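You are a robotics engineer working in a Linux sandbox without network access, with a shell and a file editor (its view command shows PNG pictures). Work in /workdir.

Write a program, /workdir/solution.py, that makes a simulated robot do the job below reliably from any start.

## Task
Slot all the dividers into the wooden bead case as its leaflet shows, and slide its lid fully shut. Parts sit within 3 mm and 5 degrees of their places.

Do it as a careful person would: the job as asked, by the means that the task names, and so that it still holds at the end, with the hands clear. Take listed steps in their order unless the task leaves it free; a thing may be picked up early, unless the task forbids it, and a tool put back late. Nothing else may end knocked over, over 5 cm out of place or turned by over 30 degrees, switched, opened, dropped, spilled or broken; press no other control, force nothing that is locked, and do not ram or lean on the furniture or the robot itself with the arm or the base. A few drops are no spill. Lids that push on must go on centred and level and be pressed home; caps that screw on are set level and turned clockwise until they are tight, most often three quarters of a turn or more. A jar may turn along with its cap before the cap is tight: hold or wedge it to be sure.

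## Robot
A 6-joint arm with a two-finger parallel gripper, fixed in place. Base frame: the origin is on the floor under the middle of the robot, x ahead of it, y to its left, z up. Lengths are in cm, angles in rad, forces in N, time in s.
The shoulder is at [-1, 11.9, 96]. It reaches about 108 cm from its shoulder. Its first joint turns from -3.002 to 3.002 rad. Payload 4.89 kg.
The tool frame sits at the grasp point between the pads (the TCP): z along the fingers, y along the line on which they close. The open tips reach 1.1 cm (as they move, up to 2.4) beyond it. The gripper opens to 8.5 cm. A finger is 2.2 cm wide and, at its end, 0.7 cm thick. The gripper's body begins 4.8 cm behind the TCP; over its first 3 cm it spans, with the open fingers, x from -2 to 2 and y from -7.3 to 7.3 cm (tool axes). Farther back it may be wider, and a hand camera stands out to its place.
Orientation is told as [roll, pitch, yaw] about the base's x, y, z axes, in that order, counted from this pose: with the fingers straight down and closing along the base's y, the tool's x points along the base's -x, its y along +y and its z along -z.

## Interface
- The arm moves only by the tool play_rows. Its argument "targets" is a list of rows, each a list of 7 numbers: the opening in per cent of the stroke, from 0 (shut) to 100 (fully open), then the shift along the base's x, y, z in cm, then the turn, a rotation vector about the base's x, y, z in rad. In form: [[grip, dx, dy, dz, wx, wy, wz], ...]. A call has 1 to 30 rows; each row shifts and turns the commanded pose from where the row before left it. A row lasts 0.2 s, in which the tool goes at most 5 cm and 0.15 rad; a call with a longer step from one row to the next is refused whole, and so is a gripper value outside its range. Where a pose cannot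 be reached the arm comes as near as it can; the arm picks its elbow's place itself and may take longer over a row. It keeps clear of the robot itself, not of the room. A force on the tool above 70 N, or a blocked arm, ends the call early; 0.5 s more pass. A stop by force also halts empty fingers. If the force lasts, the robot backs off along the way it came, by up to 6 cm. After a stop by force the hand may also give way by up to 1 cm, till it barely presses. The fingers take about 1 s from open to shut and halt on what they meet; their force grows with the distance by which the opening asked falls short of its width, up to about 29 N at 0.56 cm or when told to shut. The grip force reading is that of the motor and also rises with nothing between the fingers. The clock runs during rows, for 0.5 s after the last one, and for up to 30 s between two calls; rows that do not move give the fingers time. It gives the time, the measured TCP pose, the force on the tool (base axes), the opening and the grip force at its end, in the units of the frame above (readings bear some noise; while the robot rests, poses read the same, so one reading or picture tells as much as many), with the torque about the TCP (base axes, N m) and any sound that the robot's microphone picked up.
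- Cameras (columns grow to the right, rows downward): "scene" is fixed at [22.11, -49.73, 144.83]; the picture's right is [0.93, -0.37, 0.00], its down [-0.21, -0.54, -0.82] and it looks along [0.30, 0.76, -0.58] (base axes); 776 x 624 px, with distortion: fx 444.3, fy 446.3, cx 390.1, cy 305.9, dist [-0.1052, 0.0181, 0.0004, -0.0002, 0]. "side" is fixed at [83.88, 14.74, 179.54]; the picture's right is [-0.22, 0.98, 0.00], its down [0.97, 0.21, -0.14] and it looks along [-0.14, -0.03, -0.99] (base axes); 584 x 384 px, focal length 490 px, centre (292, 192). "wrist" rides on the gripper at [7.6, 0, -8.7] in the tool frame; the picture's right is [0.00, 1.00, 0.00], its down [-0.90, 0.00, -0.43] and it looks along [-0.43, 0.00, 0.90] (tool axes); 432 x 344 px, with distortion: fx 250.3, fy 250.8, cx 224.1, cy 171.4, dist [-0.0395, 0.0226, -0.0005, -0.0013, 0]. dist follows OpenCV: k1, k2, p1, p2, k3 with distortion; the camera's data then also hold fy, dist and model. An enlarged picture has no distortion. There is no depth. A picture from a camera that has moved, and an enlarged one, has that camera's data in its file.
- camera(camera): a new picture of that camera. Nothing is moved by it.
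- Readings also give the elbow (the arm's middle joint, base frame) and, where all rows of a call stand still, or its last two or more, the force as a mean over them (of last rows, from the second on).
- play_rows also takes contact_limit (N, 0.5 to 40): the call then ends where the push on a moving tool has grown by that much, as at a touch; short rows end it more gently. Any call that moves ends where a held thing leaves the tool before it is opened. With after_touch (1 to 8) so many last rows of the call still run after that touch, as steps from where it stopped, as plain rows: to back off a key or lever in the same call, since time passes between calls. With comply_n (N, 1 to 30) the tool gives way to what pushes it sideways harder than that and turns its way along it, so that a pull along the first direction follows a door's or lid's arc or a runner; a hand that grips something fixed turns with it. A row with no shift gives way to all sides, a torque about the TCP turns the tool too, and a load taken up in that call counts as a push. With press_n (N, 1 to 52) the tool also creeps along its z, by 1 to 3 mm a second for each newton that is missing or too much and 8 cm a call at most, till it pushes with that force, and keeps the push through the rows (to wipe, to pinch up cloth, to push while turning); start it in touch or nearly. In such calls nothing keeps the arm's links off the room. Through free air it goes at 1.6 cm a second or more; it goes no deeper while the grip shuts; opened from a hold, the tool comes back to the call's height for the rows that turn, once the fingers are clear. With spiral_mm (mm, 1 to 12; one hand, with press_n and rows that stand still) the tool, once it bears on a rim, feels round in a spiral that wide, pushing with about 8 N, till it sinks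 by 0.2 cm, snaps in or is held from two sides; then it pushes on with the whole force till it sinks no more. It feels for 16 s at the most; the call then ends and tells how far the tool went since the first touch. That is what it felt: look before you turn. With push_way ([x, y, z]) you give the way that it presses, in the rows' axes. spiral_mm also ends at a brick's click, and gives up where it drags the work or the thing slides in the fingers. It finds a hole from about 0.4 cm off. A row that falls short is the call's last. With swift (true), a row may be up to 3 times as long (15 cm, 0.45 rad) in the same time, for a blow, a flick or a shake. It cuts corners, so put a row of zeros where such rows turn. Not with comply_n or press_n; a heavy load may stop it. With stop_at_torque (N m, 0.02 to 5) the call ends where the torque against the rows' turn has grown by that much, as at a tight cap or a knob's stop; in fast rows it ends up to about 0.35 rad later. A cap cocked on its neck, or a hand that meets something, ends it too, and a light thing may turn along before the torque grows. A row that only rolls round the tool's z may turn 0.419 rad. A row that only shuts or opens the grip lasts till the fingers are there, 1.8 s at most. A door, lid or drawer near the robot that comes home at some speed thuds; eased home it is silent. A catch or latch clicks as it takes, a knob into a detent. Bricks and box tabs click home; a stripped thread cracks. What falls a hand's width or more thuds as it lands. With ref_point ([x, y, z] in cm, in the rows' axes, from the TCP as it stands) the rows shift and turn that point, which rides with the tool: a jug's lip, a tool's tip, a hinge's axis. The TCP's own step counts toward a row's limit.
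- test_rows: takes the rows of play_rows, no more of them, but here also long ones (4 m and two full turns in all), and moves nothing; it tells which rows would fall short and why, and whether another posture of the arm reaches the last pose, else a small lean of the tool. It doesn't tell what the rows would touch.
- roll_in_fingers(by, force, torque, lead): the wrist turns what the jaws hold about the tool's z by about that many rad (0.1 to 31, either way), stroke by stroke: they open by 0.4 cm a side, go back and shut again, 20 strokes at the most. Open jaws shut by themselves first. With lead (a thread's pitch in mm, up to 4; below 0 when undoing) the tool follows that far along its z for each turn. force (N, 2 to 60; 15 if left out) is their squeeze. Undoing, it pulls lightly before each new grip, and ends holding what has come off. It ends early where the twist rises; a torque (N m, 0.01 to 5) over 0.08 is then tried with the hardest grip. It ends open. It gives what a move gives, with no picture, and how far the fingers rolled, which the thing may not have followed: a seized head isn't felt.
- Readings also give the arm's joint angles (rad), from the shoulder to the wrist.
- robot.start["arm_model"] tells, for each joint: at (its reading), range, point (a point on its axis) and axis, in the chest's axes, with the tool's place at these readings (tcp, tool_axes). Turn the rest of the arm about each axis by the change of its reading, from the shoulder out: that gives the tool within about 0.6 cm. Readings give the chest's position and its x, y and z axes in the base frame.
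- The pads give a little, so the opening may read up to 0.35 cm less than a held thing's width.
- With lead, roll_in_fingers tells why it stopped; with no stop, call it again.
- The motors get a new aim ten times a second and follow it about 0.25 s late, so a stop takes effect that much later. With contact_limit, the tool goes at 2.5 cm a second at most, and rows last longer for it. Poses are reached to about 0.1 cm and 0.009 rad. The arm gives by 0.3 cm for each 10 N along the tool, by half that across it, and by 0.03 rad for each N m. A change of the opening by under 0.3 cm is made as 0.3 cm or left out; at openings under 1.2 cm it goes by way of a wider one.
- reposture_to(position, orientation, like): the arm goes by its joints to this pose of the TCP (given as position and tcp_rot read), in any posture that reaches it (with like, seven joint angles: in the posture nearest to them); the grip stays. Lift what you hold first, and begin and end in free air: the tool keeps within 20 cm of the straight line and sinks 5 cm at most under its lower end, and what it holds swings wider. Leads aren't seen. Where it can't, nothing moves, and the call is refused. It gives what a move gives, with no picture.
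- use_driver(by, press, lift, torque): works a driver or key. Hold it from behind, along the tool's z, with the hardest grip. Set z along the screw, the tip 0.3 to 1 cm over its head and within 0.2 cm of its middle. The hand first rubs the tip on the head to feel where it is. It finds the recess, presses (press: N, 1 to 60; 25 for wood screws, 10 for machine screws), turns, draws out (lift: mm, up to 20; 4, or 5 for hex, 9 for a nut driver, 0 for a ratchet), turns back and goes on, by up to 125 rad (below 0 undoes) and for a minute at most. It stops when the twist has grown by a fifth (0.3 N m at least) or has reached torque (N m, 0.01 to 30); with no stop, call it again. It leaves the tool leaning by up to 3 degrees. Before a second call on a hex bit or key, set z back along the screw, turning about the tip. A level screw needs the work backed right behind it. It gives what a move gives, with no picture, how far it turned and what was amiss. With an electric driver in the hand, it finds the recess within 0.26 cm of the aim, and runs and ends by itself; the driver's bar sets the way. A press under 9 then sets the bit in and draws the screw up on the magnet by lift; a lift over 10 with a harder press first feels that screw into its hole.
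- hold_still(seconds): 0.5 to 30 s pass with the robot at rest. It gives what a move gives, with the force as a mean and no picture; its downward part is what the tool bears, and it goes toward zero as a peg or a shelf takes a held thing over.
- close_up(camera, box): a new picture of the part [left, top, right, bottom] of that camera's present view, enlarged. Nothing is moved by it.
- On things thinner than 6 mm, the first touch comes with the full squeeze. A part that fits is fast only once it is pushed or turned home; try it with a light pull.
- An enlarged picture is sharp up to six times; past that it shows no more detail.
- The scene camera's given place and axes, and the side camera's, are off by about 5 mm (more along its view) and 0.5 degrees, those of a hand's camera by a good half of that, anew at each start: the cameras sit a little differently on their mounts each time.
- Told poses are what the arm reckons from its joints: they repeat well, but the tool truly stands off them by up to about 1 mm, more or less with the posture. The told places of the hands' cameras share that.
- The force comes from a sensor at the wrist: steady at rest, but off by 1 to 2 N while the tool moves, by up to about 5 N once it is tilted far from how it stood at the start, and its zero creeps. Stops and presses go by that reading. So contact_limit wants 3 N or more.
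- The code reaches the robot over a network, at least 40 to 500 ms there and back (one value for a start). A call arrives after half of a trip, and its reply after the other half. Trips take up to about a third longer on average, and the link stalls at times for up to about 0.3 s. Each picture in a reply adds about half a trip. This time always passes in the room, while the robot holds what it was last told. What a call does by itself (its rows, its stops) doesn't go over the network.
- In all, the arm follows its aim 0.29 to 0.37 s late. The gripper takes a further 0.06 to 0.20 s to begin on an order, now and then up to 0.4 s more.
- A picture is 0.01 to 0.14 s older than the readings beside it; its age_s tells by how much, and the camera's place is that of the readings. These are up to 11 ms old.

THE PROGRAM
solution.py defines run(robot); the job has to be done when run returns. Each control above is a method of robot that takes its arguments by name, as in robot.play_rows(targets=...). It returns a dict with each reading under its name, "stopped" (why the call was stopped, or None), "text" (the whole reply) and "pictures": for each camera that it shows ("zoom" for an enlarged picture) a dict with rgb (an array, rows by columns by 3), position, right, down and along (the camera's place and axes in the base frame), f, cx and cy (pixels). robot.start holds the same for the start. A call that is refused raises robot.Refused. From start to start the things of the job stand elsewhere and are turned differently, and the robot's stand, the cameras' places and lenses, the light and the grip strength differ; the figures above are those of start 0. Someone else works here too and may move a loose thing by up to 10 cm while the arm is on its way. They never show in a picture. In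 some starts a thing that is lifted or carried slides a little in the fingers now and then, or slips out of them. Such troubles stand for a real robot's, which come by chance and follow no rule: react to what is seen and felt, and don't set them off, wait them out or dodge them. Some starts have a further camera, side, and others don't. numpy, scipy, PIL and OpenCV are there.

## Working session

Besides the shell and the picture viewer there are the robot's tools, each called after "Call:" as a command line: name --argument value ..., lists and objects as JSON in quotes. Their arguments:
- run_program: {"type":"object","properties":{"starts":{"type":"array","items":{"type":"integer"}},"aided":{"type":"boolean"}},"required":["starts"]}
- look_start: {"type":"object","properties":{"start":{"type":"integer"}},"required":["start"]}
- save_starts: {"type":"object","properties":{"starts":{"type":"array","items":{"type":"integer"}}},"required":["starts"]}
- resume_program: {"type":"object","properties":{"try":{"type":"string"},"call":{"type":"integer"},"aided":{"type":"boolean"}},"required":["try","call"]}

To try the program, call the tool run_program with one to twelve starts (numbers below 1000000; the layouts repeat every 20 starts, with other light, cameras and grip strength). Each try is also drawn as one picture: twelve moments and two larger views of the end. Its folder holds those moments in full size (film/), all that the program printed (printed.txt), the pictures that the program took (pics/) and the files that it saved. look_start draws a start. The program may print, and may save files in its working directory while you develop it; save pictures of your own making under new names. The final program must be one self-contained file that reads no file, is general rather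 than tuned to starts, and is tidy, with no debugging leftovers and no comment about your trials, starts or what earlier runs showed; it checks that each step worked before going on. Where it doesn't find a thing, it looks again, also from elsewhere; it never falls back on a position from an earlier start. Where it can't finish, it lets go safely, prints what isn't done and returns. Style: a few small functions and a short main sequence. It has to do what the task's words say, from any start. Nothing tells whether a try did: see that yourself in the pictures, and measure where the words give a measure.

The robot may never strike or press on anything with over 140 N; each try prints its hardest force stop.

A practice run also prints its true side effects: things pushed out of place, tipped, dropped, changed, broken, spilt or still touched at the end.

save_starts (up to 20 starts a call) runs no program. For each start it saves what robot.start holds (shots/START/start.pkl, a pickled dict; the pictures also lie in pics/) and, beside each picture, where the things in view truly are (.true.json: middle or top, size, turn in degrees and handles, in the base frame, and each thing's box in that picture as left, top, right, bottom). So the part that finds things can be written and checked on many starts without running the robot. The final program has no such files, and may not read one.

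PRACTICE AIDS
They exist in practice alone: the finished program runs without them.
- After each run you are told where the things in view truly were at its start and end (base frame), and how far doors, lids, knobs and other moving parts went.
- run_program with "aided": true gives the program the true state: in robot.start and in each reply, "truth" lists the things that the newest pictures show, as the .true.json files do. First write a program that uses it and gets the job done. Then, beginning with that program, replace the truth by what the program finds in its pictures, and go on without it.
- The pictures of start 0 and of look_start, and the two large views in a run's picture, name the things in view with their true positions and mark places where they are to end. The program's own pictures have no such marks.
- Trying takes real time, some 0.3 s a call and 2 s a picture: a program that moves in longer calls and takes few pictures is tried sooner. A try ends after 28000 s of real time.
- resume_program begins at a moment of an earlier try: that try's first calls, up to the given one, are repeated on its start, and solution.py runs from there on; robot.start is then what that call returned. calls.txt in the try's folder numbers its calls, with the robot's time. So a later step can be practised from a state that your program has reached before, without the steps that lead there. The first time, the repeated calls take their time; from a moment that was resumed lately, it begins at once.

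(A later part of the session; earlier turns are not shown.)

```bash
cd /workdir; for s in 43 45 50; do echo == $s; sed -n '/> shut_lid/,$p' runs/011_start$s/log.txt | cut -c1-200 | grep -v search | tail -48; done
```

```text
== 43
  245 t514.5 n1 [65.74, 1.39, 77.41] [-0.005, -0.002, 1.295] F [-0.1, -0.4, 0.0] T [0.08, -0.03, 0.02] gap 1.29 
  246 t516.0 n4 [65.77, 1.42, 80.9] [-0.005, -0.002, 1.295] F [0.2, 0.1, -0.4] T [-0.01, 0.04, 0.0] gap 1.29 
> find_case
  247 t521.6 n24 [65.85, 1.78, 96.03] [-0.004, 0.0, 0.003] F [0.1, 0.1, -0.4] T [0.0, 0.01, -0.01] gap 1.29 
  248 camera  CASE [65.8, 1.8] 163.0 0
    fit case [65.9, 1.75, 74.02] [163.1, 0.0, 0.0] d [-0.01, 0.17, 0.0] [-0.9, 0.0, 0.0] share 1.00 n [89, 51, 0] err 0.017
  249 t528.3 n28 [61.17, -17.57, 82.96] [-0.007, -0.002, -1.396] F [-0.1, -0.1, 0.1] T [0.01, -0.04, 0.03] gap 2.6 
  250 camera  CASE [65.8, 1.8] 163.0 0
    fit lid [60.86, -15.48, 74.32] [99.7, 0.0, 0.0] d [-0.04, 0.04, 0.0] [-0.1, 0.0, 0.0] share 0.90 n [38, 6, 12] err 0.360
  251 t529.7 n2 [60.71, -15.55, 78.92] [-0.007, -0.002, -1.396] F [-0.3, 0.0, 0.3] T [0.01, -0.06, 0.01] gap 2.6 
  252 t531.4 n5 [60.76, -15.6, 76.99] [-0.005, -0.002, -1.396] F [0.2, 0.0, 0.5] T [0.01, 0.02, 0.03] gap 2.6 
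  253 t532.8 n1 [60.76, -15.61, 76.99] [-0.005, -0.002, -1.396] F [0.0, 0.2, 1.5] T [0.05, 0.13, 0.06] gap 1.4 
  254 t534.6 n5 [60.74, -15.59, 78.96] [-0.005, -0.002, -1.396] F [0.0, -0.2, -1.1] T [0.04, -0.05, 0.0] gap 1.4 
< take_lid [-0.12, 0.0, -2.67] [180.0, 0.0, 0.0]
> slide_lid
  255 t540.6 n26 [67.79, 7.75, 91.29] [-0.003, 0.0, -0.293] F [-0.1, 0.0, -0.8] T [0.03, -0.03, 0.0] gap 1.4 
  256 camera  CASE [65.8, 1.8] 163.0 0
    fit case [65.88, 1.77, 74.02] [163.1, 0.0, 0.0] d [0.02, -0.01, 0.0] [-0.0, 0.0, 0.0] share 0.95 n [80, 69, 0] err 0.073
  257 t542.2 n3 [66.45, 6.94, 83.17] [-0.002, 0.0, -0.037] F [0.1, -0.3, -0.2] T [0.09, 0.0, 0.02] gap 1.4 
  258 t544.4 n8 [66.5, 6.95, 81.18] [-0.002, 0.0, -0.037] F [0.3, -0.1, 0.9] T [0.06, -0.05, 0.04] gap 1.4 stopped in row 8: the force on the tool changed by as much as was aske
DEPTH -2.66
  259 camera  CASE [65.8, 1.8] 163.0 0
    fit lid [66.51, 6.94, 78.52] [177.9, 0.0, 0.0] d [-0.13, 0.0, 0.0] [0.0, 0.0, 0.0] share 0.70 n [1, 6, 7] err 0.381
  260 t546.4 n5 [70.65, 17.38, 83.41] [0.022, 0.0, -0.297] F [-0.2, -0.2, -0.8] T [0.08, -0.06, 0.01] gap 1.4 
  261 camera  CASE [65.8, 1.8] 163.0 0
  262 t548.3 n3 [70.67, 17.36, 81.11] [0.024, 0.0, -0.295] F [0.0, 0.0, -0.6] T [0.05, -0.03, 0.02] gap 1.4 
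  263 t549.3 n1 [70.67, 17.36, 81.09] [0.024, 0.0, -0.295] F [-0.1, -0.2, -0.7] T [0.07, -0.04, 0.02] gap 1.4 
  264 t550.3 n1 [70.78, 17.32, 81.06] [0.024, 0.0, -0.295] F [-0.2, -0.2, -0.9] T [0.07, -0.05, 0.02] gap 1.4 
  265 t551.3 n1 [70.82, 17.4, 81.13] [0.023, 0.0, -0.295] F [0.0, -0.1, -0.7] T [0.05, -0.02, 0.02] gap 1.4 
  266 t552.2 n1 [70.76, 17.32, 81.09] [0.024, 0.0, -0.295] F [0.0, -0.1, -0.8] T [0.05, -0.01, 0.01] gap 1.4 
  267 t553.8 n4 [70.72, 17.37, 80.52] [0.021, -0.002, -0.295] F [0.0, -0.2, 0.2] T [-0.04, -0.01, 0.03] gap 1.4 
  268 t556.2 n8 [70.31, 15.97, 80.47] [0.023, 0.0, -0.295] F [0.4, 0.3, -0.7] T [-0.01, 0.04, 0.02] gap 1.4 
  269 t558.0 n5 [70.11, 15.02, 80.26] [-0.002, 0.003, -0.295] F [-0.1, 0.1, -0.7] T [0.02, -0.03, 0.02] gap 1.4 
  270 camera  CASE [65.9, 1.8] 163.0 0
  271 t560.2 n6 [69.15, 12.22, 80.27] [-0.001, 0.0, -0.295] F [0.1, 0.2, -0.1] T [-0.01, -0.05, 0.04] gap 1.4 
  272 camera  CASE [65.9, 1.8] 163.0 0
  273 t561.5 n1 [69.15, 12.21, 80.26] [-0.003, 0.0, -0.3] F [0.0, 0.1, -0.2] T [0.0, 0.0, 0.02] gap 1.85 
  274 t566.1 n19 [67.11, 5.38, 80.24] [-0.002, 0.0, -0.299] F [0.7, 1.5, 0.1] T [0.01, -0.01, 0.04] gap 1.88 
  275 t567.1 n1 [67.12, 5.61, 80.22] [-0.003, 0.0, -0.299] F [0.0, 0.2, -0.3] T [-0.01, -0.01, 0.02] gap 1.85 
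  276 t568.9 n5 [67.13, 5.65, 84.24] [-0.003, 0.0, -0.3] F [-0.3, 0.0, -0.2] T [0.01, -0.04, 0.01] gap 1.85 
> find_case
  277 t571.3 n8 [65.86, 1.93, 95.88] [-0.002, -0.002, -0.005] F [-0.2, 0.0, -0.4] T [0.02, -0.04, 0.01] gap 1.85 
  278 camera  CASE [65.8, 1.6] 163.0 0
    fit case [65.85, 1.55, 74.02] [162.7, 0.0, 0.0] d [-0.03, 0.22, 0.0] [-0.3, 0.0, 0.0] share 1.00 n [89, 53, 0] err 0.019
  279 camera  CASE [65.8, 1.6] 163.0 0
    fit lid [67.19, 5.64, 77.67] [164.1, 0.0, 0.0] d [-0.07, -0.01, 0.0] [1.3, 0.0, 0.0] share 0.98 n [37, 12, 12] err 0.261
LEFT [ 0.05 -4.26  3.56] [-0.07 -4.31  3.65]
FINISHED
== 45
  242 t548.6 n5 [69.16, 0.08, 77.24] [0.002, -0.004, -0.152] F [1.1, 0.8, 0.5] T [-0.04, 0.09, 0.07] gap 0.32 
  243 t550.0 n1 [69.15, 0.07, 77.24] [0.002, -0.004, -0.152] F [0.1, 0.4, 0.0] T [-0.05, 0.02, -0.01] gap 1.28 
  244 t551.8 n4 [69.13, 0.1, 80.7] [0.002, -0.004, -0.152] F [-0.1, 0.4, 0.3] T [-0.05, 0.0, -0.02] gap 1.28 
> find_case
  245 t554.5 n8 [69.53, 0.07, 95.81] [0.002, -0.007, 0.004] F [0.4, 0.9, -0.6] T [-0.12, 0.05, -0.02] gap 1.28 
  246 camera  CASE [69.6, 0.0] 82.0 0
    fit case [69.55, 0.08, 73.87] [81.7, 0.0, 0.0] d [-0.1, -0.06, 0.0] [0.6, 0.0, 0.0] share 0.99 n [79, 98, 32] err 0.041
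  247 t561.2 n26 [76.23, -24.14, 82.79] [-0.001, -0.003, -1.251] F [-0.4, 1.3, 0.1] T [-0.19, -0.05, 0.0] gap 2.59 
  248 camera  CASE [69.6, 0.0] 82.0 0
    fit lid [75.6, -22.17, 74.17] [108.0, 0.0, 0.0] d [-0.07, 0.02, 0.0] [0.1, 0.0, 0.0] share 0.90 n [38, 6, 12] err 0.289
  249 t563.1 n2 [75.62, -22.36, 78.79] [0.0, -0.005, -1.253] F [0.4, 0.3, 0.2] T [-0.04, 0.06, 0.0] gap 2.59 
  250 t565.2 n5 [75.65, -22.34, 76.81] [0.0, -0.003, -1.251] F [0.4, 0.7, 0.1] T [-0.09, 0.05, 0.01] gap 2.59 
  251 t566.8 n1 [75.65, -22.34, 76.81] [0.0, -0.003, -1.251] F [0.5, 0.7, 0.3] T [-0.15, 0.0, 0.02] gap 1.41 
  252 t568.8 n5 [75.66, -22.34, 78.77] [0.002, -0.004, -1.251] F [0.3, 1.0, -1.3] T [-0.13, 0.02, -0.03] gap 1.41 
< take_lid [-0.19, 0.0, -2.64] [180.0, 0.0, 0.0]
> slide_lid
  253 t573.5 n18 [75.91, -1.16, 91.06] [0.0, -0.003, -1.71] F [0.1, 0.6, -1.1] T [-0.09, -0.02, -0.02] gap 1.41 
  254 camera  CASE [69.6, 0.0] 82.0 0
    fit case [69.54, 0.1, 73.87] [81.8, 0.0, 0.0] d [0.02, 0.01, 0.0] [0.1, 0.0, 0.0] share 0.72 n [48, 66, 0] err 0.329
  255 t575.6 n3 [74.99, -0.0, 82.93] [0.0, -0.004, -1.459] F [-0.4, 0.8, -0.1] T [-0.11, -0.08, 0.01] gap 1.41 
  256 t578.1 n8 [75.01, 0.03, 81.01] [-0.002, -0.004, -1.457] F [1.0, 0.7, 1.0] T [-0.11, 0.08, 0.0] gap 1.41 stopped in row 8: the force on the tool changed by as much as was aske
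DEPTH -2.64
  257 camera  CASE [69.6, 0.0] 82.0 0
    fit lid [74.99, 0.18, 78.37] [96.5, 0.0, 0.0] d [-0.03, 0.0, 0.0] [0.0, 0.0, 0.0] share 1.00 n [0, 6, 12] err 0.331
  258 t580.6 n5 [85.62, -2.45, 83.25] [0.03, -0.005, -1.716] F [-0.6, 0.1, -0.9] T [-0.04, -0.11, -0.01] gap 1.41 
  259 camera  CASE [69.6, 0.0] 82.0 0
  260 t583.1 n3 [85.62, -2.45, 80.92] [0.03, -0.005, -1.714] F [0.0, 0.6, -0.3] T [-0.09, -0.01, 0.0] gap 1.41 
  261 t584.3 n1 [85.62, -2.45, 80.92] [0.03, -0.005, -1.714] F [0.2, 0.6, -0.2] T [-0.09, 0.01, 0.0] gap 1.41 
  262 t585.5 n1 [85.7, -2.41, 80.88] [0.03, -0.005, -1.714] F [0.1, 0.5, -0.8] T [-0.08, -0.02, -0.01] gap 1.41 
  263 t586.8 n1 [85.72, -2.4, 80.93] [0.03, -0.005, -1.714] F [-0.2, 0.9, -0.5] T [-0.13, -0.06, -0.01] gap 1.41 
  264 t588.6 n4 [85.64, -2.45, 80.38] [0.028, -0.005, -1.714] F [0.0, 1.2, -1.1] T [-0.17, -0.02, 0.0] gap 1.41 
  265 t591.2 n8 [84.13, -2.21, 80.37] [0.028, -0.005, -1.716] F [1.1, 0.5, -0.5] T [-0.01, 0.16, -0.03] gap 1.41 
  266 t593.3 n5 [83.2, -2.07, 80.08] [0.002, -0.003, -1.714] F [0.7, 0.8, 0.0] T [-0.14, 0.11, 0.02] gap 1.41 
  267 camera  CASE [69.6, 0.0] 82.0 0
  268 t596.0 n6 [80.25, -1.65, 80.11] [0.004, -0.004, -1.712] F [0.5, 0.6, 0.9] T [-0.17, 0.06, 0.02] gap 1.41 
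  269 camera  CASE [69.6, 0.0] 82.0 0
  270 t598.6 n1 [80.25, -1.66, 80.12] [0.004, -0.003, -1.714] F [0.2, 0.4, 1.0] T [-0.05, 0.03, 0.0] gap 1.92 
  271 t603.5 n19 [73.06, -0.68, 80.08] [0.005, -0.003, -1.714] F [1.5, -0.3, 0.5] T [-0.06, 0.01, -0.01] gap 1.95 
  272 t604.7 n1 [73.28, -0.73, 80.06] [0.004, -0.003, -1.714] F [-0.1, 0.8, 0.4] T [-0.11, -0.02, 0.0] gap 1.92 
  273 t606.7 n5 [73.28, -0.73, 84.03] [0.004, -0.003, -1.714] F [0.0, 0.6, -1.1] T [-0.08, 0.01, -0.01] gap 1.92 
> find_case
  274 t612.5 n24 [69.46, 0.04, 95.66] [0.004, 0.0, -0.002] F [0.4, 0.5, 0.3] T [-0.07, 0.07, -0.02] gap 1.92 
  275 camera  CASE [69.2, 0.1] 82.0 0
    fit case [69.17, 0.17, 73.87] [81.7, 0.0, 0.0] d [0.01, 0.37, 0.0] [-0.1, 0.0, 0.0] share 0.99 n [80, 98, 32] err 0.037
  276 camera  CASE [69.2, 0.1] 82.0 0
    fit lid [73.33, -0.47, 77.52] [81.6, 0.0, 0.0] d [-0.03, 0.09, 0.0] [-0.1, 0.0, 0.0] share 0.98 n [38, 12, 11] err 0.249
LEFT [-0.1  -4.24  3.57] [-0.03 -4.21  3.65]
FINISHED
== 50
  238 t544.8 n8 [48.03, -19.91, 112.93] [0.004, -0.299, -0.001] F [0.2, 0.1, -0.2] T [-0.05, 0.02, 0.02] gap 1.27 
  239 camera  CASE [67.3, 10.7] -12.0 0
> find_handle
  240 t552.7 n12 [68.53, -18.83, 97.87] [0.003, 0.002, 0.0] F [-0.2, 0.0, 0.2] T [0.01, -0.04, 0.04] gap 1.27 
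  241 camera  CASE [67.3, 10.7] -12.0 0
    fit lid [68.83, -18.8, 74.28] [7.2, 0.0, 0.0] d [-0.28, -0.08, 0.0] [2.2, 0.0, 0.0] share 1.00 n [38, 12, 12] err 0.104
< find_handle [68.83, -18.8, 74.28] [7.2, 0.0, 0.0]
> make_room
MOVE [0. 0. 0.]
  242 t559.0 n6 [70.84, -18.45, 82.85] [0.001, -0.002, 0.127] F [-0.3, -0.2, 0.1] T [0.05, -0.02, 0.05] gap 2.59 
  243 camera  CASE [67.3, 10.7] -12.0 0
    fit lid [68.84, -18.8, 74.28] [7.4, 0.0, 0.0] d [0.01, -0.01, 0.0] [0.2, 0.0, 0.0] share 0.90 n [38, 6, 12] err 0.252
  244 t561.0 n2 [68.87, -18.67, 78.89] [0.001, -0.003, 0.126] F [-0.1, -0.3, 0.3] T [0.06, -0.03, 0.03] gap 2.59 
  245 t563.0 n5 [68.89, -18.66, 76.9] [0.001, -0.003, 0.126] F [-0.1, -0.1, 0.3] T [0.02, -0.03, 0.04] gap 2.59 
  246 t564.6 n1 [68.9, -18.66, 76.91] [0.001, -0.003, 0.126] F [-0.4, 0.0, 0.9] T [0.1, -0.02, 0.07] gap 1.39 
  247 t566.6 n5 [68.87, -18.66, 78.88] [0.0, -0.003, 0.126] F [-0.3, -0.1, -1.1] T [0.0, -0.06, 0.01] gap 1.39 
< take_lid [-0.08, 0.0, -2.63] [0.0, 0.0, 0.0]
> slide_lid
  248 t570.2 n13 [65.97, 4.47, 91.18] [0.005, -0.002, -0.206] F [-0.2, -0.2, -0.6] T [0.02, -0.01, 0.02] gap 1.39 
  249 camera  CASE [67.3, 10.7] -12.0 0
    fit case [67.22, 10.6, 73.98] [-12.0, 0.0, 0.0] d [-0.01, -0.01, 0.0] [0.0, 0.0, 0.0] share 0.90 n [73, 74, 0] err 0.160
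  250 t572.4 n3 [67.17, 5.36, 83.04] [0.005, -0.005, 0.042] F [-0.1, 0.2, -0.9] T [-0.06, -0.02, 0.04] gap 1.39 
  251 t574.9 n8 [67.2, 5.32, 81.11] [0.005, -0.005, 0.042] F [0.2, -0.3, 1.3] T [0.04, -0.06, 0.06] gap 1.39 stopped in row 8: the force on the tool changed by as much as was aske
DEPTH -2.63
  252 camera  CASE [67.3, 10.7] -12.0 0
    fit lid [67.22, 5.33, 78.48] [2.4, 0.0, 0.0] d [0.09, -0.0, 0.0] [-0.0, 0.0, 0.0] share 0.33 n [0, 6, 0] err 0.689
  253 t577.5 n5 [63.85, -5.44, 83.33] [-0.025, -0.003, -0.208] F [0.1, -0.2, -0.8] T [0.01, 0.02, 0.03] gap 1.39 
  254 camera  CASE [67.3, 10.7] -12.0 0
  255 t580.0 n3 [63.84, -5.42, 81.01] [-0.026, -0.003, -0.206] F [-0.3, -0.2, -0.7] T [0.01, -0.05, 0.06] gap 1.39 
  256 t581.2 n1 [63.85, -5.42, 81.01] [-0.026, -0.003, -0.206] F [-0.2, -0.2, -0.7] T [0.02, -0.02, 0.06] gap 1.39 
  257 t582.8 n3 [63.86, -5.43, 80.46] [-0.024, -0.003, -0.206] F [-0.3, 0.0, -0.4] T [0.05, -0.01, 0.02] gap 1.39 
  258 t585.5 n8 [64.15, -4.0, 80.46] [-0.024, -0.003, -0.208] F [-0.4, -0.2, -0.3] T [0.03, -0.07, 0.06] gap 1.39 
  259 t587.5 n5 [64.36, -3.07, 80.24] [0.0, 0.0, -0.209] F [0.4, -0.6, -0.6] T [0.11, -0.02, 0.03] gap 1.39 
  260 camera  CASE [67.3, 10.7] -12.0 0
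  261 t590.2 n6 [65.0, -0.12, 80.25] [-0.002, 0.0, -0.209] F [-0.6, -0.4, -0.3] T [0.0, -0.17, -0.01] gap 1.39 
  262 camera  CASE [67.3, 10.7] -12.0 0
  263 t592.1 n1 [65.0, -0.12, 80.25] [0.0, 0.0, -0.209] F [0.0, -0.2, 0.1] T [0.02, -0.02, 0.01] gap 1.85 
  264 t596.9 n19 [66.53, 6.85, 80.22] [-0.002, 0.0, -0.209] F [-0.7, -1.8, 0.4] T [0.01, -0.09, 0.03] gap 1.87 
  265 t598.1 n1 [66.5, 6.63, 80.23] [0.0, 0.0, -0.208] F [0.2, 0.1, -0.4] T [0.0, 0.03, 0.03] gap 1.85 
  266 t600.0 n5 [66.46, 6.67, 84.21] [0.0, -0.002, -0.209] F [0.2, 0.1, -0.2] T [0.0, 0.04, 0.02] gap 1.85 
> find_case
  267 t602.5 n7 [67.19, 10.51, 95.87] [-0.002, 0.0, -0.002] F [-0.2, -0.5, -0.3] T [0.07, -0.03, 0.0] gap 1.85 
  268 camera  CASE [67.3, 10.9] -12.0 0
    fit case [67.25, 10.78, 73.98] [-11.9, 0.0, 0.0] d [-0.01, 0.19, 0.0] [0.1, 0.0, 0.0] share 1.00 n [84, 50, 0] err 0.027
  269 camera  CASE [67.3, 10.9] -12.0 0
    fit lid [66.42, 6.58, 77.63] [-12.4, 0.0, 0.0] d [0.05, 0.02, 0.0] [-0.5, 0.0, 0.0] share 1.00 n [38, 12, 12] err 0.129
LEFT [ 0.02 -4.23  3.61] [ 0.05 -4.28  3.65]
FINISHED
```

```bash
cd /workdir; for s in 017_start60 017_start65 016_start51; do echo == $s; grep -B3 -A8 "> stand_up" runs/$s/log.txt | grep -vE "^(NOTCH|> |    search|    fit)" | sed -E 's/ T \[[^]]*\]//; s/ F \[[^]]*\]//' | cut -c1-130 | head -34; done
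```

```text
== 017_start60
  108 t237.7 n5 [70.76, 19.07, 81.16] [-0.004, 0.323, 1.157] gap 2.79 
  109 t244.6 n30 [71.53, 5.62, 84.44] [-0.002, 0.002, -1.498] gap 2.79 
  110 t247.0 n8 [79.99, 5.63, 100.0] [-0.002, 0.002, -1.496] gap 2.79 
  111 t250.8 n14 [80.0, 5.64, 99.99] [1.747, 0.004, -1.496] gap 2.79 
  112 t252.7 n1 [80.02, 5.62, 99.98] [1.746, 0.004, -1.496] gap 3.19 
  113 t254.4 n1 [80.02, 5.62, 99.98] [1.746, 0.004, -1.496] gap 0.28 
  114 t258.0 n14 [80.02, 5.63, 99.99] [-0.004, 0.002, -1.496] gap 0.28 
< pick_up [-0.12, 0.0, -1.9] [0.0, 0.0, 0.0]
--
  181 t398.6 n5 [69.93, -12.15, 78.54] [-0.005, -0.024, -0.185] gap 2.79 
  182 t405.5 n30 [79.99, 5.55, 90.64] [0.001, 0.002, 1.647] gap 2.79 
  183 t407.0 n3 [80.02, 5.52, 99.95] [0.0, 0.002, 1.647] gap 2.79 
  184 t408.7 n14 [80.05, 5.56, 100.0] [-0.588, 0.0, 1.648] gap 0.0 stopped in row 5: the held thing left the tool; th heard: thud
! TROUBLE in stand_up stopped in row 5: the held thing left the tool; the commanded pose is now the measured one
  185 t410.7 n6 [79.99, 5.62, 100.04] [-0.004, 0.003, 1.648] gap 0.0 
--
  215 t477.3 n5 [70.01, -10.35, 78.55] [0.0, -0.028, -0.213] gap 2.79 
  216 t484.1 n30 [80.02, 5.63, 93.78] [0.001, -0.007, 1.644] gap 2.79 
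  217 t485.4 n2 [80.02, 5.66, 99.97] [0.001, -0.007, 1.644] gap 2.79 
  218 t489.1 n14 [80.01, 5.66, 99.98] [-1.751, 0.002, 1.651] gap 2.79 
  219 t491.0 n1 [80.0, 5.62, 99.93] [-1.751, 0.002, 1.651] gap 3.19 
  220 t492.9 n1 [80.0, 5.62, 99.93] [-1.751, 0.002, 1.651] gap 0.28 
  221 t496.5 n14 [80.03, 5.64, 99.95] [0.003, -0.004, 1.644] gap 0.28 
< pick_up [0.02, 0.0, -1.9] [0.0, 0.0, 0.0]
--
  249 t551.2 n5 [71.3, -10.26, 78.56] [0.0, -0.017, -0.255] gap 2.79 
  250 t558.0 n30 [80.04, 5.62, 93.79] [0.002, -0.002, 1.644] gap 2.79 
  251 t559.3 n2 [80.02, 5.6, 99.94] [0.002, -0.002, 1.644] gap 2.79 
  252 t563.0 n14 [79.99, 5.67, 99.96] [-1.749, -0.002, 1.644] gap 2.79 
  253 t564.2 n1 [80.02, 5.66, 99.93] [-1.749, -0.002, 1.644] gap 3.19 
  254 t565.8 n1 [80.02, 5.66, 99.93] [-1.749, -0.002, 1.644] gap 0.28 
  255 t569.5 n14 [80.07, 5.62, 99.96] [0.003, 0.0, 1.642] gap 0.28 
< pick_up [0.01, 0.0, -1.9] [0.0, 0.0, 0.0]
--
== 017_start65
  53 t129.2 n5 [68.28, 12.8, 81.2] [0.0, -0.372, -1.25] gap 2.81 
  54 t133.4 n16 [80.08, 0.04, 99.99] [0.004, -0.007, -1.568] gap 2.81 
  55 t137.2 n14 [79.96, -0.0, 100.1] [1.751, -0.004, -1.574] gap 2.81 
  56 t139.2 n1 [80.04, 0.07, 99.97] [1.751, -0.004, -1.576] gap 3.2 
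  57 t141.0 n1 [80.04, 0.07, 99.97] [1.751, -0.004, -1.576] gap 0.29 
  58 t144.8 n14 [80.02, 0.08, 100.03] [0.003, -0.005, -1.569] gap 0.29 
< pick_up [0.02, 0.0, -1.9] [0.0, 0.0, 0.0]
  59 t147.8 n10 [69.44, 1.27, 84.36] [-0.002, -0.009, -1.468] gap 0.29 
--
  86 t203.8 n5 [70.44, 18.25, 78.26] [0.005, -0.014, -0.012] gap 2.81 
  87 t210.1 n30 [80.03, 0.0, 86.71] [0.005, 0.0, 1.564] gap 0.0 stopped in row 27: the held thing left the tool; t
! TROUBLE in stand_up stopped in row 27: the held thing left the tool; the commanded pose is now the measured one
  88 t211.2 n1 [79.99, 0.0, 86.73] [0.003, 0.0, 1.564] gap 0.0 
  89 t217.4 n26 [79.98, 0.06, 98.99] [-0.002, -0.002, 0.001] gap 0.0 
  90 camera  CASE [71.6, 0.1] 96.0 0
== 016_start51
```

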